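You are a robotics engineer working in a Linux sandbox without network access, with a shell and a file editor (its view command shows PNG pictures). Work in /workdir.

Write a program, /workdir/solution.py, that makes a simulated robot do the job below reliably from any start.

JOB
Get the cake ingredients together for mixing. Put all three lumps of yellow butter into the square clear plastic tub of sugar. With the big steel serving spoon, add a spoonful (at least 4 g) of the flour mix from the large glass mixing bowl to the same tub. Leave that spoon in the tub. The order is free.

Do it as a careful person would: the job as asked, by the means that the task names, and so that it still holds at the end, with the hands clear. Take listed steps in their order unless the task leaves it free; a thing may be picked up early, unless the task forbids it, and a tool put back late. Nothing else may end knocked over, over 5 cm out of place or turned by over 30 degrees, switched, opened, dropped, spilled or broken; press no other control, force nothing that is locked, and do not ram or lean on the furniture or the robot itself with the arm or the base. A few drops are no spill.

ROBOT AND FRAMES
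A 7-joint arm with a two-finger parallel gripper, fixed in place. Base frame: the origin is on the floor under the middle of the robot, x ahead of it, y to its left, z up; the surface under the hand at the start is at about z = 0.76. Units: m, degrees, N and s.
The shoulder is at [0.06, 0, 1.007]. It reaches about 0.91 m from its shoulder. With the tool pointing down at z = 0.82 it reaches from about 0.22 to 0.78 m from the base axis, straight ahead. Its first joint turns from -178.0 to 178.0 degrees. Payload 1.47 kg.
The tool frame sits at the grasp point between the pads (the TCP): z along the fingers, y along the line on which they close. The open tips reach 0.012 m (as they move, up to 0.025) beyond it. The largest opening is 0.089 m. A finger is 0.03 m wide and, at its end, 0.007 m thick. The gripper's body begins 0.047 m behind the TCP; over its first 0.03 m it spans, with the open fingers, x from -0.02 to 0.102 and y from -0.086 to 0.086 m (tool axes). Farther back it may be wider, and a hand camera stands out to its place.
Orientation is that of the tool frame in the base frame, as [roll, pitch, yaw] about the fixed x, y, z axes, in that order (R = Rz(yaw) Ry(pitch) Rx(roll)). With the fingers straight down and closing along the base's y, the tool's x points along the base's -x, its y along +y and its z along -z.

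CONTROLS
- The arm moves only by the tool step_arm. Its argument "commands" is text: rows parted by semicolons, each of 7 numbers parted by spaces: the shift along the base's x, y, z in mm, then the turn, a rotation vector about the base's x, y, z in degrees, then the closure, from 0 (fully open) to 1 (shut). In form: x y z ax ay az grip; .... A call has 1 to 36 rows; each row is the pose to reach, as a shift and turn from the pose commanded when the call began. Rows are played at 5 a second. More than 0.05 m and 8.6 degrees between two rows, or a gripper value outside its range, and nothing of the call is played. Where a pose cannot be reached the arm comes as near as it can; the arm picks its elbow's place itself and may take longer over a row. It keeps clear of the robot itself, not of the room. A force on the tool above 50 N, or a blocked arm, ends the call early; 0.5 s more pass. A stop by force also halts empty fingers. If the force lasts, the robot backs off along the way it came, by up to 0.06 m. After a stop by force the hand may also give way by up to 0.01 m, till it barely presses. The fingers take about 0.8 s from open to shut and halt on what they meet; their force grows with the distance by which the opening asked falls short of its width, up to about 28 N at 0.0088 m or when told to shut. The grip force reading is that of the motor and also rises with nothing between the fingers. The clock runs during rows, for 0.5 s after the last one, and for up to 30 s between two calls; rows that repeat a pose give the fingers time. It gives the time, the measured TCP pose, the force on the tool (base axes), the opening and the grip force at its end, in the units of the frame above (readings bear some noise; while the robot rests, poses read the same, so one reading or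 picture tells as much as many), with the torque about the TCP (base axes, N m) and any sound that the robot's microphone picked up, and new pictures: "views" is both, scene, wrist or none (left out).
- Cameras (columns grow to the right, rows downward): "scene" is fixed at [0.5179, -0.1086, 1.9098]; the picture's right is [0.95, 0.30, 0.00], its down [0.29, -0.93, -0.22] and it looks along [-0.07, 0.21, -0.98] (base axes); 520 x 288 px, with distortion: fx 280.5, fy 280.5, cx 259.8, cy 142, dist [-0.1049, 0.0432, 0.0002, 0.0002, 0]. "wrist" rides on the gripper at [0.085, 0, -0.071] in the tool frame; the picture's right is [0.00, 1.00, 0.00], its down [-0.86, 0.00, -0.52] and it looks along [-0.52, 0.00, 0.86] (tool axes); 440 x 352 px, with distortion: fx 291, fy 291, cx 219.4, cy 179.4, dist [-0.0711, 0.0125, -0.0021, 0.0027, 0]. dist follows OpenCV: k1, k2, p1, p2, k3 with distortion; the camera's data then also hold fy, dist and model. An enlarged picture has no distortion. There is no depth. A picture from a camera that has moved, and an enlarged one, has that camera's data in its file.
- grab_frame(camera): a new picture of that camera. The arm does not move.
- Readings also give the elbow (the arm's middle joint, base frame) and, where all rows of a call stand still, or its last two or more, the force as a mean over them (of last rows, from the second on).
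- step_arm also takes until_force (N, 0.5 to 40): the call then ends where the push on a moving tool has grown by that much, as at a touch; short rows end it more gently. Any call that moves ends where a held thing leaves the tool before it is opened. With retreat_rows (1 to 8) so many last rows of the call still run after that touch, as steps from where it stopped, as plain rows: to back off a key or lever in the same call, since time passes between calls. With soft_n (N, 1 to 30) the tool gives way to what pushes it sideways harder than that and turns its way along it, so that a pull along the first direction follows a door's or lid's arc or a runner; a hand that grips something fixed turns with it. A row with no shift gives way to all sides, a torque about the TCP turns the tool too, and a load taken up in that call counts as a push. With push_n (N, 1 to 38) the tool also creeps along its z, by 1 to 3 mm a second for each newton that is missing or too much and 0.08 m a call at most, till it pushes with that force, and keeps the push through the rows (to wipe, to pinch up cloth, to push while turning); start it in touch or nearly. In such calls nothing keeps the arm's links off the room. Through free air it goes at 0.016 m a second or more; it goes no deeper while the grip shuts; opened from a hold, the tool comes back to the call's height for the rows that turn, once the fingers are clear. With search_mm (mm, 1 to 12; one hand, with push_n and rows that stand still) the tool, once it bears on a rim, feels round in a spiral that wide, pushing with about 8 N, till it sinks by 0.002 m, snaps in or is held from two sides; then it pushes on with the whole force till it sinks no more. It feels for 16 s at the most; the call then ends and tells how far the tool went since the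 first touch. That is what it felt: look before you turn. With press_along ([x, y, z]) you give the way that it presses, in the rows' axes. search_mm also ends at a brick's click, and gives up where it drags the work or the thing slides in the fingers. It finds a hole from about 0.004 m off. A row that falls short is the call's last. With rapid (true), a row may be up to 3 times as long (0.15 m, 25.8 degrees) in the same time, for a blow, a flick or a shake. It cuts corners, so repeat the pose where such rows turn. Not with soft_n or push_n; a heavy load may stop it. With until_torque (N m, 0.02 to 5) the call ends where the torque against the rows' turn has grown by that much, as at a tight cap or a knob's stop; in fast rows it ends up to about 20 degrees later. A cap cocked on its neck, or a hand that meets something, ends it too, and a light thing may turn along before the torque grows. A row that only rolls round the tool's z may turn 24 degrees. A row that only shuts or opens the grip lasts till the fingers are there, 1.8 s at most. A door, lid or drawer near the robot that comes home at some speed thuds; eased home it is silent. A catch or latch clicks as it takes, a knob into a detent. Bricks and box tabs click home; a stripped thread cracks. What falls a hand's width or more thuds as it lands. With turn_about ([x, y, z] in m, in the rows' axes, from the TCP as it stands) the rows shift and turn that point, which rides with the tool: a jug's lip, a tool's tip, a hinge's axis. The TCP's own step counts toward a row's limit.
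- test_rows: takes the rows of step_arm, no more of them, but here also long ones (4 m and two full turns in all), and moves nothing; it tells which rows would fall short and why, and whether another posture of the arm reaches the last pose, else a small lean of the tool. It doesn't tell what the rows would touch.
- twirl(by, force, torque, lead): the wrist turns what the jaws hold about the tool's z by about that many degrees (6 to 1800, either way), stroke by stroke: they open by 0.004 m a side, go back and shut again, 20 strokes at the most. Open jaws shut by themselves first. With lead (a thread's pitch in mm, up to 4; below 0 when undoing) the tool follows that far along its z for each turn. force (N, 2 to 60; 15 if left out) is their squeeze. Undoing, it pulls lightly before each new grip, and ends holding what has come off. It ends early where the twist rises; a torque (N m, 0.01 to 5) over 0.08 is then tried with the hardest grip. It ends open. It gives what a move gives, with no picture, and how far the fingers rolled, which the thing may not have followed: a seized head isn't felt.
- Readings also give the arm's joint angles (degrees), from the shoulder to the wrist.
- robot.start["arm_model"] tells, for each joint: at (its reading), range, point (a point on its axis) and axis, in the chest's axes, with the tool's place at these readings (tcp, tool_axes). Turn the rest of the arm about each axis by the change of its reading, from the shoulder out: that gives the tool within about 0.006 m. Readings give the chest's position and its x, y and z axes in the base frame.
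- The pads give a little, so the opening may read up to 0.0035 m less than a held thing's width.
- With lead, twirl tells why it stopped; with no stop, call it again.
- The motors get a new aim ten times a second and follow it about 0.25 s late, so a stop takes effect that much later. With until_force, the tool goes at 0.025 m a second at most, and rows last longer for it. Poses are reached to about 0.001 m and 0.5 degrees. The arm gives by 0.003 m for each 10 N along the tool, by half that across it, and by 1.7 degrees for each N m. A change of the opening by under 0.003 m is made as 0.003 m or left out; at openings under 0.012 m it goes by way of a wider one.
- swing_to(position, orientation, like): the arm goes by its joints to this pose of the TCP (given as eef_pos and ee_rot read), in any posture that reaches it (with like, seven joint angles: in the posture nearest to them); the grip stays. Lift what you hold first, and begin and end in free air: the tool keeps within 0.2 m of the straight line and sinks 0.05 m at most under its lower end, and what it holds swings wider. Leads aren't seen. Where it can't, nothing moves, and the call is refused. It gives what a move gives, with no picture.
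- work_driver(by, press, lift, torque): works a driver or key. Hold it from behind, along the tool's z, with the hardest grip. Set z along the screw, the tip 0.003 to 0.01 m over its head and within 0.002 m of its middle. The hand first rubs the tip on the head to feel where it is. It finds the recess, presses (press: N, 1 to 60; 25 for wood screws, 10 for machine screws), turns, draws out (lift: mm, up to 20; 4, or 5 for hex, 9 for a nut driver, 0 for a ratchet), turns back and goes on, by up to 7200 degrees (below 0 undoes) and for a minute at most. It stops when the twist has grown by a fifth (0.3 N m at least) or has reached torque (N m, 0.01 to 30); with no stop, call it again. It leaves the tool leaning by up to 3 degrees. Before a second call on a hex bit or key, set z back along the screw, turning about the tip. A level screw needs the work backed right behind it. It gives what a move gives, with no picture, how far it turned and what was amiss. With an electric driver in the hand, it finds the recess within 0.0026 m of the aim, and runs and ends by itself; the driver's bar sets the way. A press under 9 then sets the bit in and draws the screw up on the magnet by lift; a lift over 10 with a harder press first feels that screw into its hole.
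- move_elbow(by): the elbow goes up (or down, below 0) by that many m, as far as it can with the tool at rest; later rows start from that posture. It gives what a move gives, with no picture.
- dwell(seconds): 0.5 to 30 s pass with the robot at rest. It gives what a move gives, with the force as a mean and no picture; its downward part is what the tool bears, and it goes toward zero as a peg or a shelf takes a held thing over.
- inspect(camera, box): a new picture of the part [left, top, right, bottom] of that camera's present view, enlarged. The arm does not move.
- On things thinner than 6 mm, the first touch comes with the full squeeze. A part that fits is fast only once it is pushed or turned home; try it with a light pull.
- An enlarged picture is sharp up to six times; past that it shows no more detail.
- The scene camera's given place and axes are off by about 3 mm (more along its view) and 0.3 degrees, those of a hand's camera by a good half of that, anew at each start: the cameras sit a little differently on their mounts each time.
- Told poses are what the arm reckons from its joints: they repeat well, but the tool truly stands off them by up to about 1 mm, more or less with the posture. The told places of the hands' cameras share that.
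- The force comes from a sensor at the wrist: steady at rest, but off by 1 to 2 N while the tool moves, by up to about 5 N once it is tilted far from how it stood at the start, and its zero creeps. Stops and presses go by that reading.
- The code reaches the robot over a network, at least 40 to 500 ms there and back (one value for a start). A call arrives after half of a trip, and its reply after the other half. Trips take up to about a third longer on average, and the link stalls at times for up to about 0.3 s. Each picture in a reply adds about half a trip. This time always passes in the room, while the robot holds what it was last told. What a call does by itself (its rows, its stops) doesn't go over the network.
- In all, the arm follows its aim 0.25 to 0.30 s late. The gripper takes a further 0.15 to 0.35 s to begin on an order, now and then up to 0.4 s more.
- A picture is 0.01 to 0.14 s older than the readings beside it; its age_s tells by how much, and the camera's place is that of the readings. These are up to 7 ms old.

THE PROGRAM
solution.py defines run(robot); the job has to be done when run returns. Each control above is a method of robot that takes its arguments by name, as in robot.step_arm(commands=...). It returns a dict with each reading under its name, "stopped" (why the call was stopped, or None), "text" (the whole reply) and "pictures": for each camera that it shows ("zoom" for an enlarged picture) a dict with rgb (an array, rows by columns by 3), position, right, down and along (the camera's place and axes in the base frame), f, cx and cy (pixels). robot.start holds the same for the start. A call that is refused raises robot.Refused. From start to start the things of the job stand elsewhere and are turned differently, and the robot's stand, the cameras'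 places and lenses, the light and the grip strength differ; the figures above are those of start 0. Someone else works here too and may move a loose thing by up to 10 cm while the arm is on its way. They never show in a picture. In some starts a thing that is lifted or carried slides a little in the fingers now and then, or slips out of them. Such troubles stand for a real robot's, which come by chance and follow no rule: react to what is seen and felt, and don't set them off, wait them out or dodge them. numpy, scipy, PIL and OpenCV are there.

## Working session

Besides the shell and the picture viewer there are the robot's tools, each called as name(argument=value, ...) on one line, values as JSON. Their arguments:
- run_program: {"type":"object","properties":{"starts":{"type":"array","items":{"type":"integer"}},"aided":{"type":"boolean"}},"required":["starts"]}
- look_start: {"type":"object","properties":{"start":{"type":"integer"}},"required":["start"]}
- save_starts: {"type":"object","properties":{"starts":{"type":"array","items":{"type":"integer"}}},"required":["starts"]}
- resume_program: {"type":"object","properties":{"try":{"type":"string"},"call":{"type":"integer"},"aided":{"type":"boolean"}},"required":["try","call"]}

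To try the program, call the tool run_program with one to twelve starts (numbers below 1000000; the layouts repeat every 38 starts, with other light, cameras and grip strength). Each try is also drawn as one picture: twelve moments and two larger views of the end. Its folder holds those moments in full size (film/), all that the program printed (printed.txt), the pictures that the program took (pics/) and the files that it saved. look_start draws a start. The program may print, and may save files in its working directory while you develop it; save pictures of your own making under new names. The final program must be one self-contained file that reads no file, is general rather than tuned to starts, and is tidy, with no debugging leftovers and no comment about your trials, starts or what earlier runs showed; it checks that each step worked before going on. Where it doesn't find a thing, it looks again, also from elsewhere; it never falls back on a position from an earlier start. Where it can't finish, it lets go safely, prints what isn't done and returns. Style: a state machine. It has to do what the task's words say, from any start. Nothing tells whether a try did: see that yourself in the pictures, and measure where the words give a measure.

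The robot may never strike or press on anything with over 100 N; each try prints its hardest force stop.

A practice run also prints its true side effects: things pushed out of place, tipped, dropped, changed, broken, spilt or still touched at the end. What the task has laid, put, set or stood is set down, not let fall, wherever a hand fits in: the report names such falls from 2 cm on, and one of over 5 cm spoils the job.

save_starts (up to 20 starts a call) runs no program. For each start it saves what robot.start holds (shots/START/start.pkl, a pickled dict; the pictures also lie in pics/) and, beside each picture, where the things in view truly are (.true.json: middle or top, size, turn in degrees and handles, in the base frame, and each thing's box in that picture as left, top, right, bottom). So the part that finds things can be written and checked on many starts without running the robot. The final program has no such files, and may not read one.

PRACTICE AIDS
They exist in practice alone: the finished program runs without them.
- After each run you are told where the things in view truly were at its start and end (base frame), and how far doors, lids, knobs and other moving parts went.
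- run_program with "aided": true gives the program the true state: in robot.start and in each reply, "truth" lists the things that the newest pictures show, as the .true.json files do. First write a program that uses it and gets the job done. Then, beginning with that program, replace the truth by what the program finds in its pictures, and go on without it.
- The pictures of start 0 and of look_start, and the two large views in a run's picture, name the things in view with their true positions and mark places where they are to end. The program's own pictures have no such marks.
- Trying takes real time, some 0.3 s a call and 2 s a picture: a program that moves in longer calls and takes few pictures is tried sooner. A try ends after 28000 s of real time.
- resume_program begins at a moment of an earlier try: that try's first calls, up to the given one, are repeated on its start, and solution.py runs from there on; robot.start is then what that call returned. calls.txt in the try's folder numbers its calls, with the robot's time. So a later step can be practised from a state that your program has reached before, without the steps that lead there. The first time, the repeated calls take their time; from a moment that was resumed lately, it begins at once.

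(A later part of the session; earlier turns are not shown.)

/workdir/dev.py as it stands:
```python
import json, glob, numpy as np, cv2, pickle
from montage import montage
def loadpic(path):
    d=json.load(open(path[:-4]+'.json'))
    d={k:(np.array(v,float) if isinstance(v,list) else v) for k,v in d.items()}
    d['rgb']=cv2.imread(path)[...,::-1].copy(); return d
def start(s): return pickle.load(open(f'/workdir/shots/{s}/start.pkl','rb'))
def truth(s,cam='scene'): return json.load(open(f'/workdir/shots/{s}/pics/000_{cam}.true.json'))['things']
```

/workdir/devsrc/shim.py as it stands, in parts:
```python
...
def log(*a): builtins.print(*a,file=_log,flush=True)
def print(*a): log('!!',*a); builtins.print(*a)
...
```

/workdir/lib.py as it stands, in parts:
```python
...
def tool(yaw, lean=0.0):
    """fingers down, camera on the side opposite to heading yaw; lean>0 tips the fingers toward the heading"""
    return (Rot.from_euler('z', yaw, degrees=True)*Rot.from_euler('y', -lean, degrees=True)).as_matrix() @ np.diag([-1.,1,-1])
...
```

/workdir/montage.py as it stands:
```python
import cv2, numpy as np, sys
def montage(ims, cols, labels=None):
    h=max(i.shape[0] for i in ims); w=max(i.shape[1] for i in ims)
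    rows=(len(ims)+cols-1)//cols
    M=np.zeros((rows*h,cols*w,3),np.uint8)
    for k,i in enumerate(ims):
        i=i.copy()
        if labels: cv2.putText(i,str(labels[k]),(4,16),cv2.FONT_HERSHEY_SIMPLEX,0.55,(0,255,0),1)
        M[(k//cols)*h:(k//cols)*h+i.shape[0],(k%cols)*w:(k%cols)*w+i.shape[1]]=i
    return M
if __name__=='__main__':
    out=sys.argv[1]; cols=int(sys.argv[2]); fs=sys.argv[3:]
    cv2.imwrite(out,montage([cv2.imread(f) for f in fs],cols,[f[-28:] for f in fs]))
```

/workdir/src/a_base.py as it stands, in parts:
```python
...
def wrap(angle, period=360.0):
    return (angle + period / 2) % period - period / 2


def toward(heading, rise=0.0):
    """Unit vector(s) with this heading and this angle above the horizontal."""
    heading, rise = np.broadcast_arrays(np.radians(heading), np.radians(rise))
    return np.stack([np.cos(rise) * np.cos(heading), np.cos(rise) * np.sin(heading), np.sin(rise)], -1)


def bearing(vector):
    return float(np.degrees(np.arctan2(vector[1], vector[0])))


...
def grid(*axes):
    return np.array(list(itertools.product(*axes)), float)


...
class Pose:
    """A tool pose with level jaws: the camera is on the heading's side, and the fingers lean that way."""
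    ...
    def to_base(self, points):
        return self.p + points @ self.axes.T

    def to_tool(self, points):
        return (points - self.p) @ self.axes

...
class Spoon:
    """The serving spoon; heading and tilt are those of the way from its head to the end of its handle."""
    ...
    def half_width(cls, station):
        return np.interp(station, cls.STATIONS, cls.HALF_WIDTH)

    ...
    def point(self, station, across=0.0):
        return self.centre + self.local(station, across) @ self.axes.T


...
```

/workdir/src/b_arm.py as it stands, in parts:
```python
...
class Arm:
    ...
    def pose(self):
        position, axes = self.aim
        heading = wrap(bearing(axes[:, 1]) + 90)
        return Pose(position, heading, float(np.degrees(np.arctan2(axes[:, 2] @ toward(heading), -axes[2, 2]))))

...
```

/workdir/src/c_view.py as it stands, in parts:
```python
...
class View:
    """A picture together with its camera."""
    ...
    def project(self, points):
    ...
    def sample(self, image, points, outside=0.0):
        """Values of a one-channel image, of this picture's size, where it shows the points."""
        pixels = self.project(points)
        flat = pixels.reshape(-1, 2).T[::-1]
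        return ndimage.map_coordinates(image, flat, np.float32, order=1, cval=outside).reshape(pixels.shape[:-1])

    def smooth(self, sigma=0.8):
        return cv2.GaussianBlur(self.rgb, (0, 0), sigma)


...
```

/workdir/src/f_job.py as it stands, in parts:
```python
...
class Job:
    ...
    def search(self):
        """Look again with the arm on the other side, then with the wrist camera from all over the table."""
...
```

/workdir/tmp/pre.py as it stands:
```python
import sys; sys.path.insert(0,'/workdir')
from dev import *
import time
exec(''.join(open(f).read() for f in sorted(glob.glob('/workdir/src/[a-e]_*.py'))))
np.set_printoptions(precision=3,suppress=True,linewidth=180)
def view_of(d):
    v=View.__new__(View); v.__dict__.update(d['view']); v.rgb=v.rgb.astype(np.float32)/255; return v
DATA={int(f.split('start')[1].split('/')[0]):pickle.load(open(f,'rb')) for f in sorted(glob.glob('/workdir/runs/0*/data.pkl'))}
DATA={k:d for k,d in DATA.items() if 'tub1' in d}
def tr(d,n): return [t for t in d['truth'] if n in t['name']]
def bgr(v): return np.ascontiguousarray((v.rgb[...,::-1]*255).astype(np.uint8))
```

View /workdir/tmp/a.png

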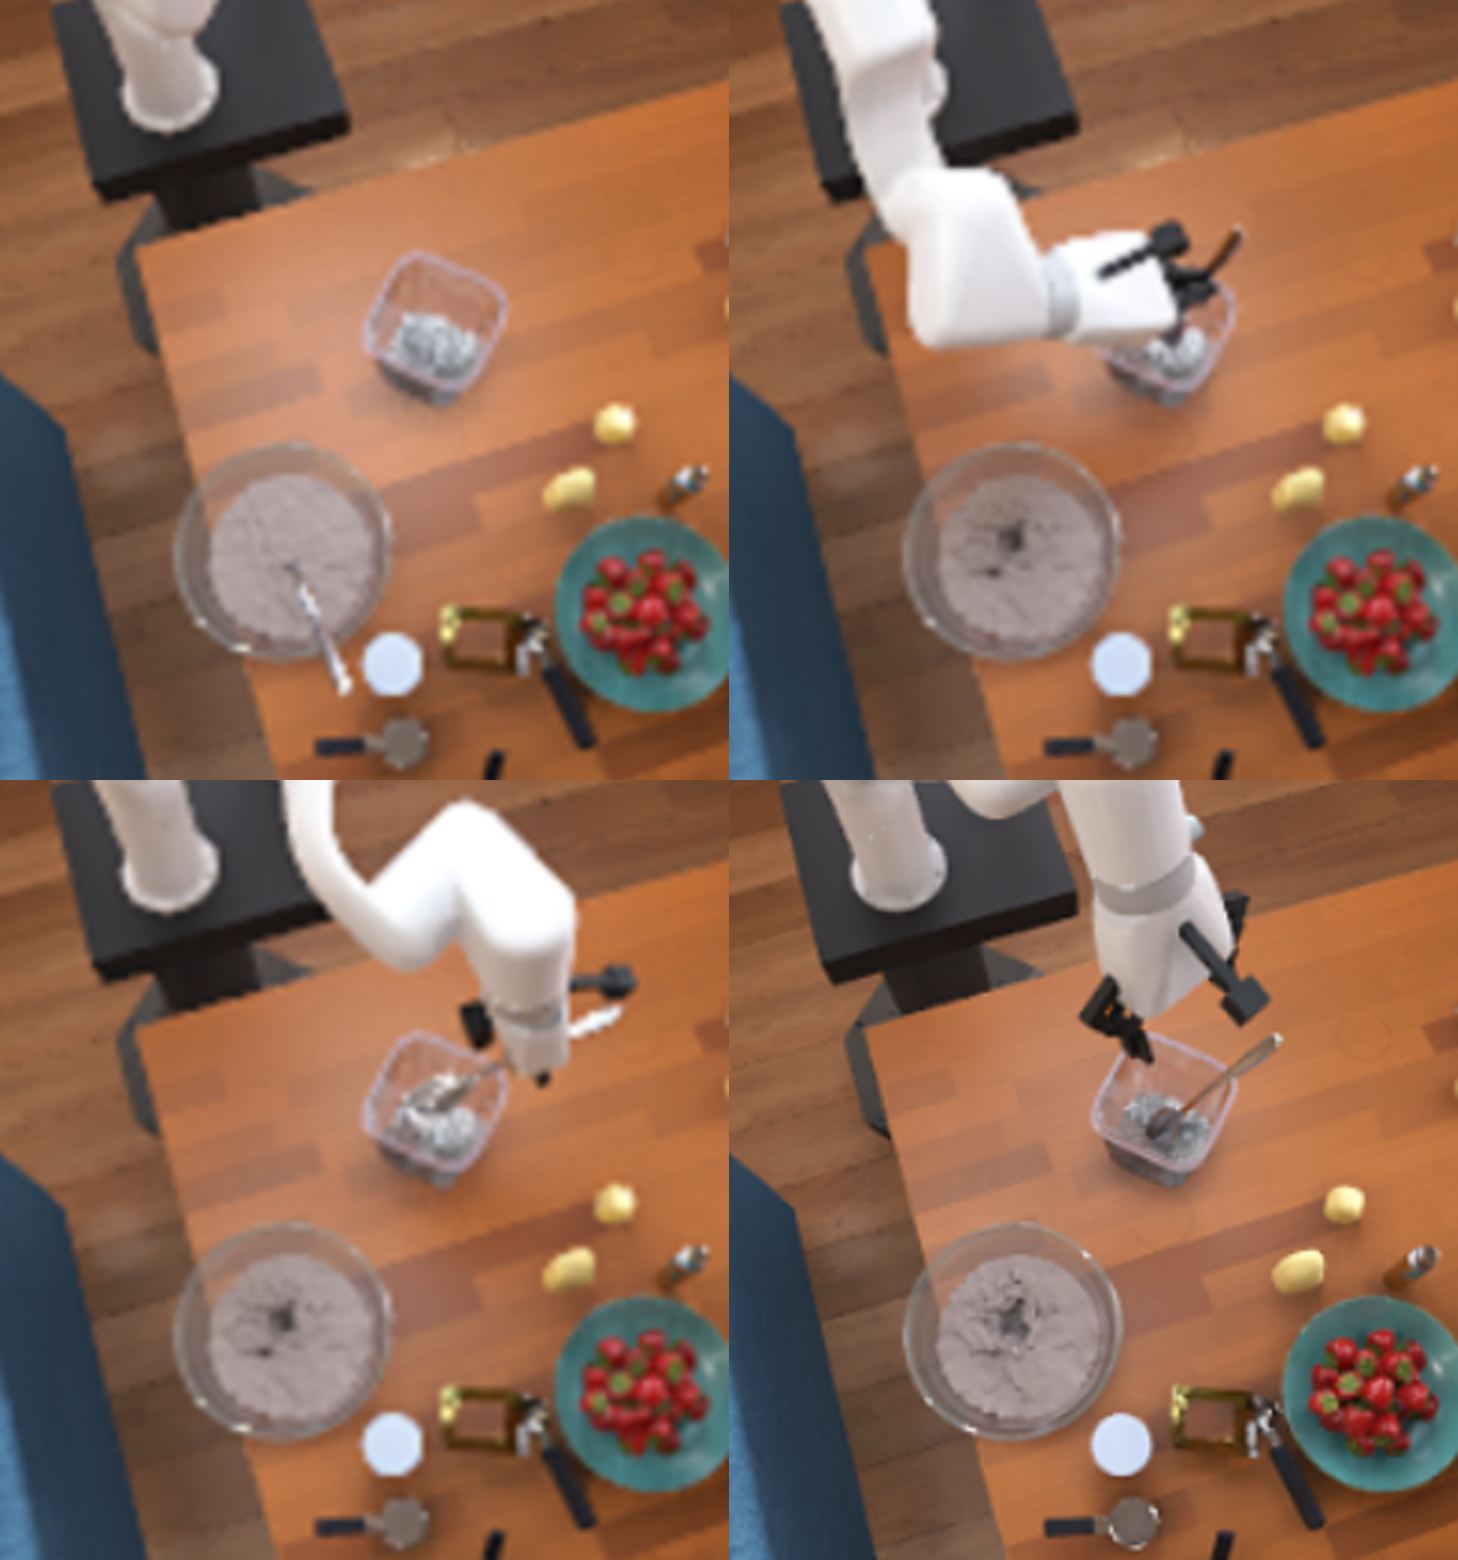

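```bash
cd /workdir; fs=""; for s in 5 11 12 13 14 15 16 17 18 19 31 37; do fs="$fs $(ls runs/019_start$s/pics/*_zoom.png | tail -1)"; done; python3 montage.py tmp/a.png 4 $fs; python3 -c "
import json;j=json.load(open('shots/5/pics/000_scene.true.json'));print({k:v for k,v in j.items() if k!='things'});[print(t) for t in j['things']]"; cat exp5.py | head -60; ls runs | head -40
```

```text
{'time_s': 0.0}
{'name': 'butter piece', 'centre': [0.671, 0.375, 0.784], 'size': [0.041, 0.038, 0.048], 'yaw': -32.0, 'tilt': 0, 'foot_top_z': [0.76, 0.808], 'box': [317, 157, 328, 167]}
{'name': 'clear plastic tub', 'centre': [0.531, 0.201, 0.831], 'size': [0.121, 0.121, 0.142], 'yaw': -45.0, 'tilt': 0, 'foot_top_z': [0.76, 0.902], 'box': [254, 115, 294, 157]}
{'name': 'butter piece', 'centre': [0.729, 0.296, 0.789], 'size': [0.037, 0.055, 0.058], 'yaw': -2.0, 'tilt': 0, 'foot_top_z': [0.76, 0.818], 'box': [303, 174, 317, 185]}
{'name': 'butter piece', 'centre': [0.585, 0.582, 0.782], 'size': [0.042, 0.037, 0.044], 'yaw': 121.0, 'tilt': 0, 'foot_top_z': [0.76, 0.804], 'box': [353, 123, 364, 134]}
{'name': 'steel serving spoon', 'centre': [0.752, -0.01, 0.833], 'size': [0.245, 0.04, 0.013], 'yaw': -173.0, 'tilt': 33, 'foot_top_z': [0.759, 0.907], 'box': [233, 198, 251, 235]}
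{'name': 'large glass mixing bowl', 'centre': [0.704, -0.017, 0.813], 'size': [0.217, 0.212, 0.106], 'yaw': -90.0, 'tilt': 0, 'foot_top_z': [0.76, 0.866], 'box': [203, 166, 262, 226]}
def run(robot):
    a=Arm(robot); st=robot.start; sc=st['pictures']['scene']
    s=thing(st,'spoon')[0]; tub=thing(st,'tub')[0]['centre']
    off={0.564:0.03,0.496:0.015,0.555:0.0}[tub[0]]
    c=np.array(s['centre']); yaw=s['yaw']+180; t=s['tilt']
    u=U(yaw,t); G=c+u*off; lean=30
    R=toolo(yaw,lean)
    a.last=robot.swing_to(position=[0.6,-0.06,1.12],orientation=eul(toolo(yaw,0)),like=[0,10,0,90,0,80,0])
    if off==0.03:
        for k,(Rv,d) in enumerate([(toolo(yaw,45),0.28),(toolo(yaw+90,-25),0.25),(toolo(yaw-90,-20),0.25)]):
            al=Rv@[-0.5165,0,0.8563]; tgt=c+u*0.035
            r=a.go(tgt-al*d-Rv@[0.085,0,-0.071],Rv,views='wrist'); brief(r)
            z=zoomq(robot,r['pictures']['wrist'],tgt,0.11,'wrist')
            pickle.dump((z['pictures']['zoom'],c,u),open('sp%d.pkl'%k,'wb'))
            a.go([0.6,-0.06,1.1],toolo(yaw,0))
    a.grip=0.65
    r=a.go(G-R[:,2]*0.07,R,views='wrist')
    r=a.go(G-R[:,2]*0.012,R,step=0.01,until_force=4); brief(r)
    r=a.hand(1.0,views='wrist'); print(off,'closed',r['finger_gap'],r['grasp_force'],spoon_truth(r))
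    g=a.p.copy(); RW=toolo(yaw,lean-30)
    for k in (1,2,3):
        r=a.go(g+np.array([0.01,0,0.014])*k,toolo(yaw,lean-10*k),step=0.003,turn=1.5); brief(r); print(spoon_truth(r))
    r=a.go(a.p+[0,0,0.05],RW,step=0.008,views='wrist'); print(spoon_truth(r))
    for i in range(3): r=robot.dwell(seconds=6); print('load',r['time'],r['mean force'],r['moment'],r['finger_gap'],spoon_truth(r))
    h=a.p-U(yaw,0)*(0.09+off)
    r=a.go(h+U(yaw+90,0)*(0.09+off),toolo(yaw+90,lean-30),step=0.008,turn=3); print(spoon_truth(r))
    zoomq(robot,sc,h,0.1)
003_start0
004_start0
005_start0
006_start1
006_start2
006_start3
006_start4
007_start1
007_start2
007_start3
008_start0
009_start44
009_start49
009_start69
009_start75
010_start40
010_start42
010_start44
010_start49
010_start61
010_start64
010_start70
010_start72
011_start0
012_start1
012_start10
012_start2
012_start3
012_start4
012_start5
012_start6
012_start7
012_start8
012_start9
013_start8
014_start8
015_start8
016_start8
017_start8
018_start10
```

View /workdir/tmp/a.png

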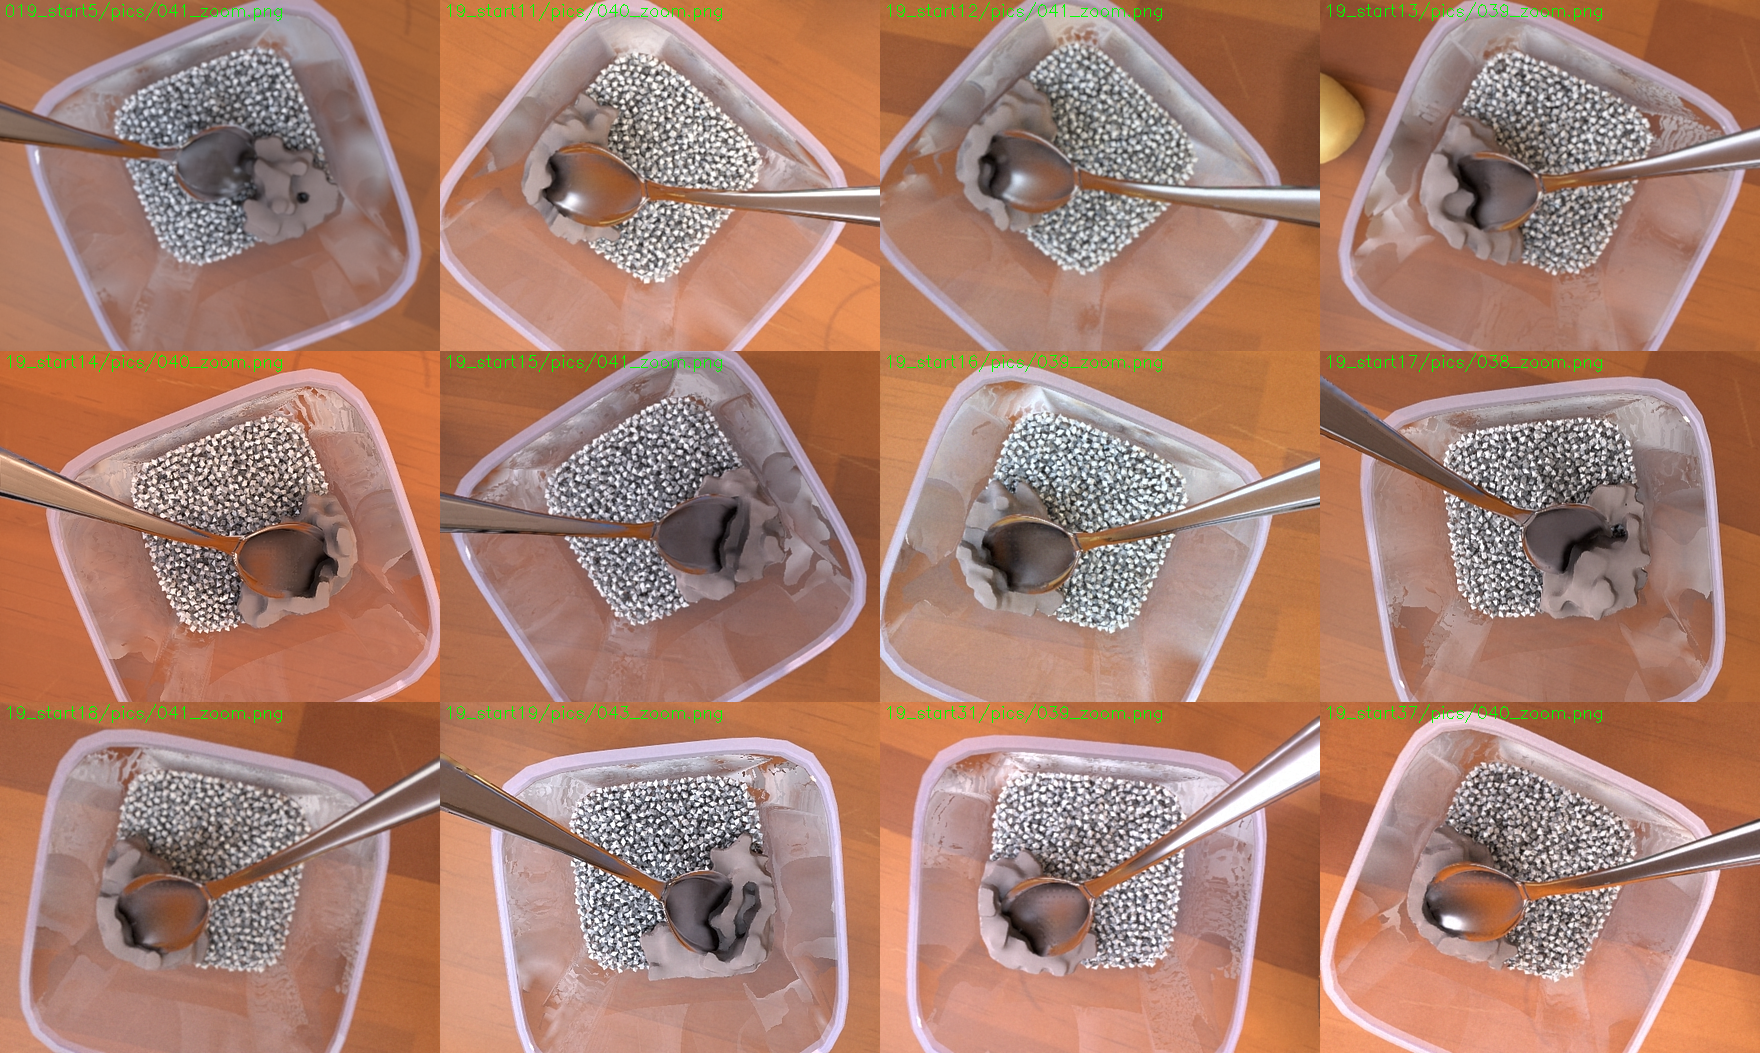

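```bash
cd /workdir; python3 - <<'EOF'
import glob,cv2,numpy as np
rows=[]
for k in (-6,-4,-2):
    row=[]
    for s in (5,17,11,13,15,12,16,18,19):
        f=sorted(glob.glob(f'runs/019_start{s}/pics/*_wrist.png'))[k]
        im=cv2.imread(f)[280:352,188:252]
        row.append(cv2.resize(im,None,fx=3,fy=3,interpolation=cv2.INTER_CUBIC))
    rows.append(np.hstack(row))
cv2.imwrite('tmp/a.png',np.vstack(rows))
EOF
```

```text
(no output)
```

View /workdir/tmp/a.png

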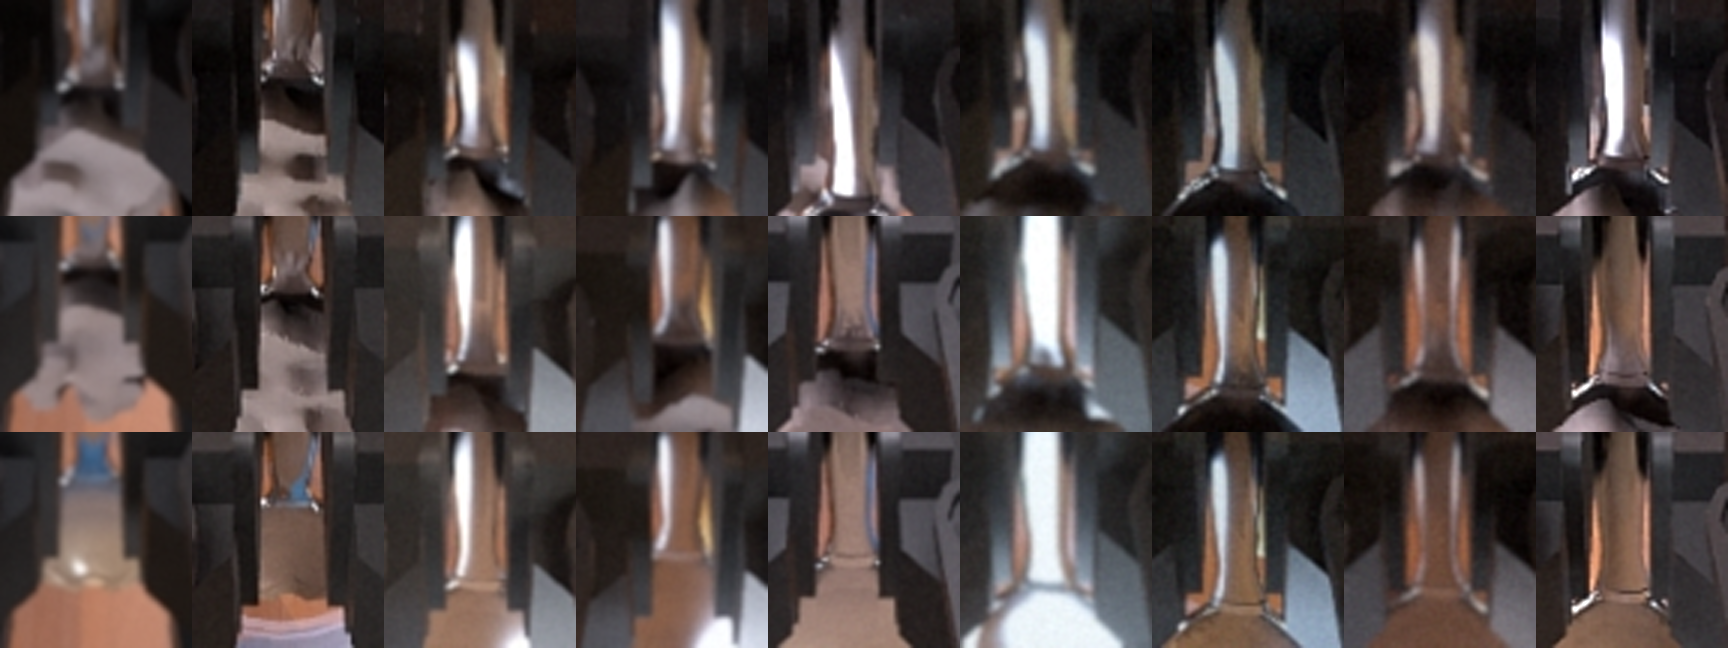

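```bash
cd /workdir; cat > tmp/holdset.py <<'EOF'
exec(open('/workdir/tmp/pre.py').read())
import re
def holdset(pattern):
    out=[]
    for d in sorted(glob.glob('/workdir/runs/'+pattern)):
        pics=sorted(glob.glob(d+'/pics/*_wrist.png'))[1:]; k=-1; st=None
        for l in open(d+'/log.txt'):
            if l.startswith('STATE'): st=l.split()[1]
            m=re.search(r' p(\[.*?\]) rot(\[.*?\])',l)
            if m: p=np.array(eval(m[1])); R=Rotation.from_euler('xyz',eval(m[2]),degrees=True).as_matrix()
            if 'grab_frame wrist' in l: k+=1
            m=re.search(r'H \[(.*?)\] pitch (\S+) yaw (\S+) tilt (\S+)',l)
            if m and k>=0:
                h=wrap(bearing(R[:,1])+90); pose=Pose(p,h,float(np.degrees(np.arctan2(R[:,2]@toward(h),-R[2,2]))))
                if out and out[-1]['file']==pics[k]: continue
                out.append(dict(file=pics[k],state=st,pose=pose,R=R,centre=np.array(m[1].split(),float)/1000,pitch=float(m[2]),view=View(loadpic(pics[k])),run=d.split('/')[-1]))
    return out
EOF
cat > tmp/h1.py <<'EOF'
exec(open('/workdir/tmp/holdset.py').read())
S=holdset('019*'); print(len(S))
ims=[]
for d in S[1::6][:4]+S[2::6][4:8]+S[3::6][8:12]:
    ps=d['pose']; sp=Spoon(ps.to_base(d['centre']),ps.heading,ps.lean+d['pitch']); v=d['view']
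    im=cv2.resize(bgr(v),None,fx=2,fy=2,interpolation=cv2.INTER_CUBIC)
    st=np.arange(-0.12,0.12,0.005)
    for sg in(-1,1):
        for q in v.project(sp.point(st,sg*sp.half_width(st))): cv2.circle(im,tuple((2*q+.5).astype(int).tolist()),1,(0,255,0),-1)
    ims.append(im[:,320:570])
cv2.imwrite('tmp/a.png',np.vstack([np.hstack(ims[:6]),np.hstack(ims[6:])]))
EOF
python3 tmp/h1.py
```

```text
72
```

View /workdir/tmp/a.png

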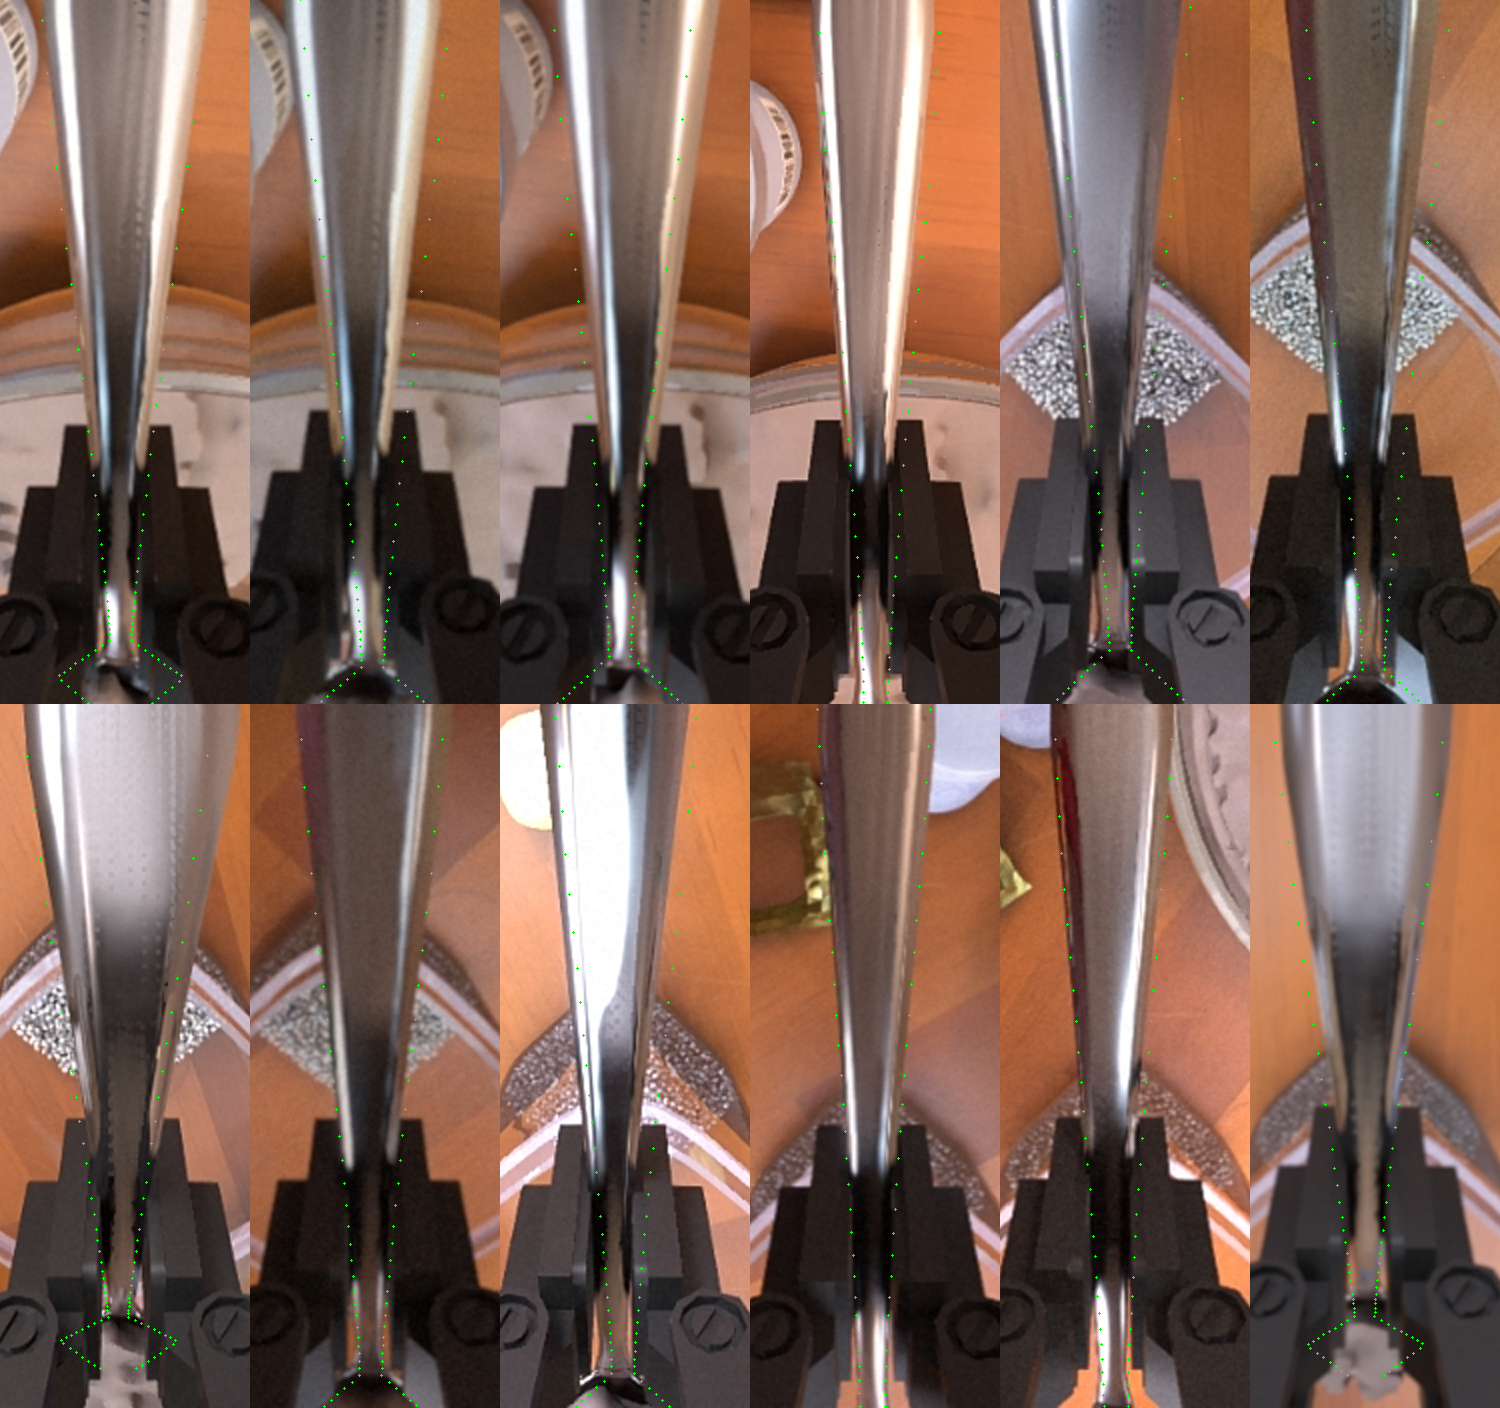

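```bash
cd /workdir; cat > tmp/h2.py <<'EOF'
exec(open('/workdir/tmp/holdset.py').read())
S=holdset('019*')
def edges(view,pose,centre,pitch):
    sp=Spoon(pose.to_base(centre),pose.heading,pose.lean+pitch)
    st=np.arange(0.02,0.115,0.002)
    l,r=(view.project(sp.point(st,s*sp.half_width(st))) for s in(-1,1))
    return st,l,r
def fit(d,pivot,station):
    v=d['view']; ps=d['pose']
    im=np.log(v.smooth(0.8)+0.1)
    rows=np.arange(4,190,3.)
    def at(cols): 
        return np.stack([ndimage.map_coordinates(im[...,c],[np.broadcast_to(rows,cols.shape),cols],order=1) for c in range(3)],-1)
    cols=np.arange(120,320.)
    I=im[rows.astype(int)]
    def band(a,b): # mean over columns x+a..x+b
        return np.mean([np.roll(I,-k,1) for k in range(a,b+1)],0)
    E={}
    for s in(-1,1):
        f=lambda a,b: band(*sorted((s*a,s*b)))
        step=np.abs(f(1,3)-f(-3,-1)).max(-1); rough=np.maximum(np.abs(f(2,4)-f(6,8)).max(-1),np.abs(f(2,4)-f(11,13)).max(-1))
        E[s]=np.tanh(step/0.25)-0.7*np.tanh(rough/0.25)
    best=[]
    for pitch in np.arange(-16,36,1.):
        sp=Spoon(np.zeros(3),0,pitch); tool=Pose(np.zeros(3),0,0)
        c=tool.to_tool(-sp.point(station))+pivot
        st,l,r=edges(v,ps,c,pitch)
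        if l[0,0]>r[0,0]: l,r=r,l
        L=np.interp(rows,l[::-1,1],l[::-1,0]); R=np.interp(rows,r[::-1,1],r[::-1,0])
        sh=grid(np.arange(-16,17),np.arange(-8,9))
        off=sh[:,:1]*(1-rows/190)+sh[:,1:]*rows/190
        idx=np.broadcast_to(np.arange(len(rows)),off.shape)
        sc=(ndimage.map_coordinates(E[-1],[idx,L+off],order=1)+ndimage.map_coordinates(E[1],[idx,R+off],order=1)).mean(1)/2
        best.append((sc.max(),pitch,*sh[sc.argmax()]))
    return max(best)
for d in S:
    sp=Spoon(np.zeros(3),0,d['pitch']); tool=Pose(np.zeros(3),0,0)
    piv=d['centre']+tool.to_tool(sp.point(0.032))
    if d is S[0] or d['run']!=last: piv0=piv.copy(); piv0[1]=0; print(d['run'],'f',round(d['view'].f),(1000*d['pose'].to_tool(d['view'].eye)).round(1))
    last=d['run']
    b=fit(d,piv0,0.032)
    print('   ',d['state'][:6],(1000*piv).round(1),'true',d['pitch'],'fit',b[1],'err',b[1]-d['pitch'],'score %.2f'%b[0],b[2],b[3])
EOF
python3 tmp/h2.py
```

```text
019_start11 f 291 [ 85.5   0.4 -71. ]
    grip_s [21.9  0.3  3.4] true 6.0 fit 11.0 err 5.0 score 0.52 8.0 1.0
    scoop [21.3  0.6  0.4] true 12.0 fit 12.0 err 0.0 score 0.64 7.0 0.0
    carry_ [21.2 -0.2  1.8] true 10.0 fit 14.0 err 4.0 score 0.48 2.0 0.0
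    pour [21.4 -0.3  1.3] true 9.0 fit 13.0 err 4.0 score 0.52 5.0 0.0
    pour [21.2  0.4  2.8] true 6.0 fit 13.0 err 7.0 score 0.55 1.0 0.0
    pour [21.2 -0.3  0.8] true 10.0 fit 13.0 err 3.0 score 0.51 3.0 -1.0
019_start12 f 291 [ 85.5  -0.5 -70.7]
    grip_s [19.2  0.5  2.9] true 2.0 fit 3.0 err 1.0 score 0.47 -4.0 -7.0
    scoop [18.4  0.   2. ] true 7.0 fit 6.0 err -1.0 score 0.69 -4.0 -7.0
    carry_ [18.3 -0.7  2.4] true 6.0 fit 8.0 err 2.0 score 0.55 -7.0 -5.0
    pour [18.1  0.   2.4] true 6.0 fit 7.0 err 1.0 score 0.65 -7.0 -5.0
    pour [18.6  0.6  3.1] true 4.0 fit 10.0 err 6.0 score 0.56 -5.0 -6.0
    pour [18.1  0.   1.4] true 6.0 fit 7.0 err 1.0 score 0.64 -5.0 -5.0
019_start13 f 291 [ 85.7  -0.4 -70.6]
    grip_s [20.6  0.5  5.6] true 2.0 fit 10.0 err 8.0 score 0.52 9.0 4.0
    scoop [20.3  0.   5.2] true 6.0 fit 13.0 err 7.0 score 0.68 9.0 5.0
    carry_ [22.1  0.4  5.6] true 9.0 fit 17.0 err 8.0 score 0.43 8.0 3.0
    pour [21.6  0.1  4.6] true 9.0 fit 17.0 err 8.0 score 0.56 5.0 5.0
    pour [21.6 -0.6  5.2] true 9.0 fit 17.0 err 8.0 score 0.60 6.0 4.0
    pour [21.6  0.1  4.6] true 9.0 fit 17.0 err 8.0 score 0.55 6.0 5.0
019_start14 f 291 [ 85.5  -0.9 -70.5]
    grip_s [20.8  0.5  8.7] true -10.0 fit -2.0 err 8.0 score 0.54 0.0 -3.0
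    scoop [20.8  0.9  4.4] true -4.0 fit 0.0 err 4.0 score 0.74 0.0 -1.0
    carry_ [21.5  0.3  6.7] true -6.0 fit -2.0 err 4.0 score 0.60 4.0 -1.0
    pour [21.6  0.5  6.7] true -6.0 fit -2.0 err 4.0 score 0.73 3.0 1.0
    pour [20.3  1.1  8.4] true -9.0 fit 0.0 err 9.0 score 0.64 0.0 0.0
    pour [20.6  0.7  7.1] true -7.0 fit -1.0 err 6.0 score 0.73 3.0 1.0
019_start15 f 291 [ 85.1  -0.5 -71. ]
    grip_s [21.   0.9  7.1] true -6.0 fit 2.0 err 8.0 score 0.44 -6.0 -7.0
    scoop [20.6  0.3  5.1] true 0.0 fit 2.0 err 2.0 score 0.69 -4.0 -5.0
    carry_ [22.2  0.1  6.1] true 6.0 fit 12.0 err 6.0 score 0.58 -8.0 -7.0
    pour [22.6  0.   6.1] true 6.0 fit 13.0 err 7.0 score 0.71 -11.0 -7.0
    pour [22.5  0.7  6.2] true 6.0 fit 12.0 err 6.0 score 0.86 -9.0 -8.0
    pour [22.7  0.   6.6] true 5.0 fit 13.0 err 8.0 score 0.71 -11.0 -7.0
019_start16 f 291 [ 84.9  -1.  -71.3]
    grip_s [20.2  0.9  3.7] true 2.0 fit 10.0 err 8.0 score 0.49 -9.0 -7.0
    scoop [18.5  0.2  1.7] true 8.0 fit 5.0 err -3.0 score 0.65 -4.0 -7.0
    carry_ [19.5  0.9  2.3] true 6.0 fit 9.0 err 3.0 score 0.54 -4.0 -5.0
    pour [20.6  1.1  1.3] true 6.0 fit 10.0 err 4.0 score 0.61 -4.0 -6.0
    pour [20.4  0.2  3. ] true 2.0 fit 11.0 err 9.0 score 0.68 -3.0 -5.0
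    pour [19.7  0.5  1.3] true 6.0 fit 10.0 err 4.0 score 0.61 -4.0 -6.0
019_start17 f 291 [ 85.8  -0.2 -70.8]
    grip_s [16.6  0.9  2.4] true 2.0 fit 7.0 err 5.0 score 0.51 3.0 0.0
    scoop [15.9  0.7  2.7] true 19.0 fit 25.0 err 6.0 score 0.56 7.0 3.0
    carry_ [15.3  0.2  2.5] true 19.0 fit 25.0 err 6.0 score 0.56 9.0 4.0
    pour [15.4 -0.1  2.5] true 19.0 fit 25.0 err 6.0 score 0.66 9.0 5.0
    pour [15.   0.5  2.4] true 19.0 fit 25.0 err 6.0 score 0.72 8.0 5.0
    pour [15.2 -0.1  2. ] true 20.0 fit 26.0 err 6.0 score 0.65 9.0 5.0
019_start18 f 291 [ 85.2  -0.6 -71.1]
    grip_s [19.2  0.9  3. ] true 4.0 fit 4.0 err 0.0 score 0.50 5.0 0.0
    scoop [19.   0.5  1.4] true 8.0 fit 6.0 err -2.0 score 0.61 7.0 0.0
    carry_ [19.6  0.8  2.3] true 6.0 fit 8.0 err 2.0 score 0.36 5.0 1.0
    pour [19.8  0.3  2.3] true 6.0 fit 2.0 err -4.0 score 0.44 -2.0 5.0
    pour [19.2  0.4  3.9] true 4.0 fit -1.0 err -5.0 score 0.50 -3.0 0.0
    pour [19.6  0.3  1.7] true 7.0 fit 2.0 err -5.0 score 0.45 -2.0 4.0
019_start19 f 291 [ 84.9  -0.5 -71.5]
    grip_s [22.7  1.4  4.1] true 3.0 fit 9.0 err 6.0 score 0.50 -4.0 -4.0
    scoop [21.2  0.9  1.1] true 8.0 fit 7.0 err -1.0 score 0.58 -1.0 -3.0
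    carry_ [21.9  0.5  3.8] true 5.0 fit 9.0 err 4.0 score 0.58 -4.0 -6.0
    pour [21.5  0.4  2.8] true 5.0 fit 8.0 err 3.0 score 0.59 -4.0 -6.0
    pour [21.5  0.1  4. ] true 3.0 fit 9.0 err 6.0 score 0.83 -6.0 -5.0
    pour [21.5  0.4  2.8] true 5.0 fit 8.0 err 3.0 score 0.61 -5.0 -6.0
019_start31 f 291 [ 85.6  -0.6 -70.6]
    grip_s [21.7 -0.5  9.8] true -13.0 fit -8.0 err 5.0 score 0.47 2.0 1.0
    scoop [21.  -0.6  6.5] true -7.0 fit -1.0 err 6.0 score 0.70 2.0 0.0
    carry_ [20.6 -0.4  6.4] true -9.0 fit -2.0 err 7.0 score 0.57 1.0 0.0
    pour [20.1 -0.2  7.3] true -9.0 fit -2.0 err 7.0 score 0.60 1.0 -1.0
    pour [21.  -0.3  9.3] true -13.0 fit 0.0 err 13.0 score 0.61 1.0 0.0
    pour [21.3 -0.9  8.8] true -11.0 fit -1.0 err 10.0 score 0.61 0.0 -1.0
019_start37 f 291 [ 85.1   0.8 -71.3]
    grip_s [19.6  2.2  8.8] true -10.0 fit -2.0 err 8.0 score 0.55 -1.0 -4.0
    scoop [19.7  1.9  5.6] true -3.0 fit -5.0 err -2.0 score 0.64 1.0 -2.0
    carry_ [21.2  0.7  6.1] true -5.0 fit -2.0 err 3.0 score 0.58 -3.0 -4.0
    pour [21.  -0.1  6.1] true -5.0 fit -11.0 err -6.0 score 0.61 -6.0 -2.0
    pour [19.6  0.3  8.7] true -8.0 fit -1.0 err 7.0 score 0.60 -2.0 -4.0
    pour [20.3  0.7  7. ] true -5.0 fit -11.0 err -6.0 score 0.62 -7.0 -3.0
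019_start5 f 291 [ 86.4  -0.8 -70.2]
    grip_s [18.9  1.1  5.3] true -5.0 fit -2.0 err 3.0 score 0.43 -3.0 -2.0
    scoop [14.8  0.5  5.4] true 12.0 fit 11.0 err -1.0 score 0.53 1.0 -2.0
    carry_ [15.3 -0.7  5.7] true 19.0 fit 19.0 err 0.0 score 0.58 1.0 1.0
    pour [16.  -0.7  5.7] true 17.0 fit 18.0 err 1.0 score 0.66 0.0 -1.0
    pour [16.3 -0.5  5.2] true 17.0 fit 17.0 err 0.0 score 0.73 -1.0 -1.0
    pour [15.   0.2  5.6] true 17.0 fit 18.0 err 1.0 score 0.65 1.0 -1.0
```

```bash
cd /workdir; cat > tmp/h3.py <<'EOF'
exec(open('/workdir/tmp/holdset.py').read())
S=holdset('019*')
def fit(d,pivot,station):
    v=d['view']; ps=d['pose']
    im=np.log(v.smooth(0.7).max(-1)+0.05)
    out=[]
    for pitch in np.arange(-6,36,.5):
        sp=Spoon(np.zeros(3),0,pitch); tool=Pose(np.zeros(3),0,0)
        c=tool.to_tool(-sp.point(station))+pivot
        sp=Spoon(ps.to_base(c),ps.heading,ps.lean+pitch)
        best=-9
        for off in np.arange(-0.004,0.0041,0.001):
            ac=off+np.array([[-0.002],[0],[0.002]])
            a=v.sample(im,sp.point(np.arange(-0.046,-0.028,0.002),ac),np.nan); b=v.sample(im,sp.point(np.arange(-0.062,-0.050,0.002),ac),np.nan)
            if np.isnan(b).mean()<0.7: best=max(best,np.nanmean(a)-np.nanmean(b))
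        out.append((best,pitch))
    o=np.array(out); pk=[(round(s,2),p) for i,(s,p) in enumerate(o) if s>0.3 and s==o[max(i-6,0):i+7,0].max()]
    return max(out),pk
for i,d in enumerate(S):
    sp=Spoon(np.zeros(3),0,d['pitch']); tool=Pose(np.zeros(3),0,0)
    piv=d['centre']+tool.to_tool(sp.point(0.032))
    if d is S[0] or d['run']!=last: piv0=piv.copy(); piv0[1]=0; piv0[0]=0.02; piv0[2]-=0.001; print(d['run'])
    last=d['run']
    b,pk=fit(d,piv0,0.032)
    print('   ',['buried','dug','carry','over','steep','empty'][i%6],'true',d['pitch'],'fit',b[1],'err',b[1]-d['pitch'],'score %.2f'%b[0],[(float(a),float(c)) for a,c in pk])
EOF
python3 tmp/h3.py
```

```text
019_start11
    buried true 6.0 fit 8.0 err 2.0 score 0.80 [(0.8, 8.0)]
    dug true 12.0 fit 8.0 err -4.0 score 1.12 [(1.12, 8.0)]
    carry true 10.0 fit 8.0 err -2.0 score 1.09 [(1.09, 8.0)]
    over true 9.0 fit 8.5 err -0.5 score 1.04 [(1.04, 8.5)]
    steep true 6.0 fit 34.5 err 28.5 score 0.13 []
    empty true 10.0 fit 8.5 err -1.5 score 0.15 []
019_start12
    buried true 2.0 fit 6.5 err 4.5 score 0.88 [(0.88, 6.5)]
    dug true 7.0 fit 7.0 err 0.0 score 1.35 [(1.35, 7.0)]
    carry true 6.0 fit 7.0 err 1.0 score 1.32 [(1.32, 7.0)]
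    over true 6.0 fit 7.0 err 1.0 score 1.24 [(1.24, 7.0)]
    steep true 4.0 fit 35.5 err 31.5 score 0.10 []
    empty true 6.0 fit 10.5 err 4.5 score 0.08 []
019_start13
    buried true 2.0 fit 4.0 err 2.0 score 1.03 [(1.03, 4.0)]
    dug true 6.0 fit 5.5 err -0.5 score 1.37 [(1.37, 5.5)]
    carry true 9.0 fit 9.5 err 0.5 score 1.15 [(1.15, 9.5)]
    over true 9.0 fit 9.5 err 0.5 score 1.18 [(1.18, 9.5)]
    steep true 9.0 fit 10.0 err 1.0 score 0.13 []
    empty true 9.0 fit 10.5 err 1.5 score 0.17 []
019_start14
    buried true -10.0 fit 31.5 err 41.5 score 0.19 []
    dug true -4.0 fit 34.5 err 38.5 score 0.17 []
    carry true -6.0 fit 35.5 err 41.5 score 0.16 []
    over true -6.0 fit 35.0 err 41.0 score 0.14 []
    steep true -9.0 fit 32.0 err 41.0 score 0.22 []
    empty true -7.0 fit 32.0 err 39.0 score 0.13 []
019_start15
    buried true -6.0 fit 0.0 err 6.0 score 0.27 []
    dug true 0.0 fit 0.0 err 0.0 score 0.94 [(0.94, 0.0)]
    carry true 6.0 fit 7.5 err 1.5 score 1.26 [(1.26, 7.5)]
    over true 6.0 fit 7.5 err 1.5 score 1.26 [(1.26, 7.5)]
    steep true 6.0 fit 26.0 err 20.0 score 0.31 [(0.31, 26.0)]
    empty true 5.0 fit 23.5 err 18.5 score 0.27 []
019_start16
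    buried true 2.0 fit 4.5 err 2.5 score 0.93 [(0.93, 4.5)]
    dug true 8.0 fit 4.0 err -4.0 score 1.49 [(1.49, 4.0)]
    carry true 6.0 fit 4.0 err -2.0 score 1.45 [(1.45, 4.0)]
    over true 6.0 fit 3.5 err -2.5 score 1.43 [(1.43, 3.5)]
    steep true 2.0 fit 25.0 err 23.0 score 0.22 []
    empty true 6.0 fit 5.5 err -0.5 score 0.16 []
019_start17
    buried true 2.0 fit 3.5 err 1.5 score 0.78 [(0.78, 3.5)]
    dug true 19.0 fit 17.5 err -1.5 score 1.18 [(0.45, 9.0), (1.18, 17.5)]
    carry true 19.0 fit 18.5 err -0.5 score 1.17 [(1.17, 18.5)]
    over true 19.0 fit 18.5 err -0.5 score 1.20 [(1.2, 18.5)]
    steep true 19.0 fit 20.0 err 1.0 score 0.21 []
    empty true 20.0 fit 21.5 err 1.5 score 0.20 []
019_start18
    buried true 4.0 fit 6.0 err 2.0 score 0.96 [(0.96, 6.0)]
    dug true 8.0 fit 7.5 err -0.5 score 1.39 [(1.39, 7.5)]
    carry true 6.0 fit 7.5 err 1.5 score 1.16 [(1.16, 7.5)]
    over true 6.0 fit 7.0 err 1.0 score 1.12 [(1.12, 7.0)]
    steep true 4.0 fit 7.5 err 3.5 score 0.10 []
    empty true 7.0 fit 7.0 err 0.0 score 0.15 []
019_start19
    buried true 3.0 fit 3.5 err 0.5 score 1.18 [(1.18, 3.5)]
    dug true 8.0 fit 5.5 err -2.5 score 1.39 [(1.39, 5.5)]
    carry true 5.0 fit 5.0 err 0.0 score 1.26 [(1.26, 5.0)]
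    over true 5.0 fit 5.5 err 0.5 score 1.27 [(1.27, 5.5)]
    steep true 3.0 fit 24.5 err 21.5 score 0.25 []
    empty true 5.0 fit 24.0 err 19.0 score 0.20 []
019_start31
    buried true -13.0 fit 7.5 err 20.5 score 0.20 []
    dug true -7.0 fit 31.5 err 38.5 score 0.15 []
    carry true -9.0 fit 35.5 err 44.5 score 0.17 []
    over true -9.0 fit 35.5 err 44.5 score 0.16 []
    steep true -13.0 fit 29.0 err 42.0 score 0.18 []
    empty true -11.0 fit 31.5 err 42.5 score 0.20 []
019_start37
    buried true -10.0 fit 28.0 err 38.0 score 0.18 []
    dug true -3.0 fit -1.5 err 1.5 score 0.42 [(0.42, -1.5)]
    carry true -5.0 fit -0.5 err 4.5 score 0.50 [(0.5, -0.5)]
    over true -5.0 fit -0.5 err 4.5 score 0.48 [(0.48, -0.5)]
    steep true -8.0 fit 24.5 err 32.5 score 0.23 []
    empty true -5.0 fit -0.5 err 4.5 score 0.31 [(0.31, -0.5)]
019_start5
    buried true -5.0 fit 2.0 err 7.0 score 0.89 [(0.89, 2.0)]
    dug true 12.0 fit 16.5 err 4.5 score 1.03 [(1.03, 16.5)]
    carry true 19.0 fit 22.5 err 3.5 score 0.97 [(0.31, 2.0), (0.33, 7.5), (0.97, 22.5)]
    over true 17.0 fit 20.5 err 3.5 score 1.07 [(1.07, 20.5)]
    steep true 17.0 fit 2.0 err -15.0 score 0.37 [(0.37, 2.0), (0.3, 11.5)]
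    empty true 17.0 fit 21.0 err 4.0 score 0.12 []
```

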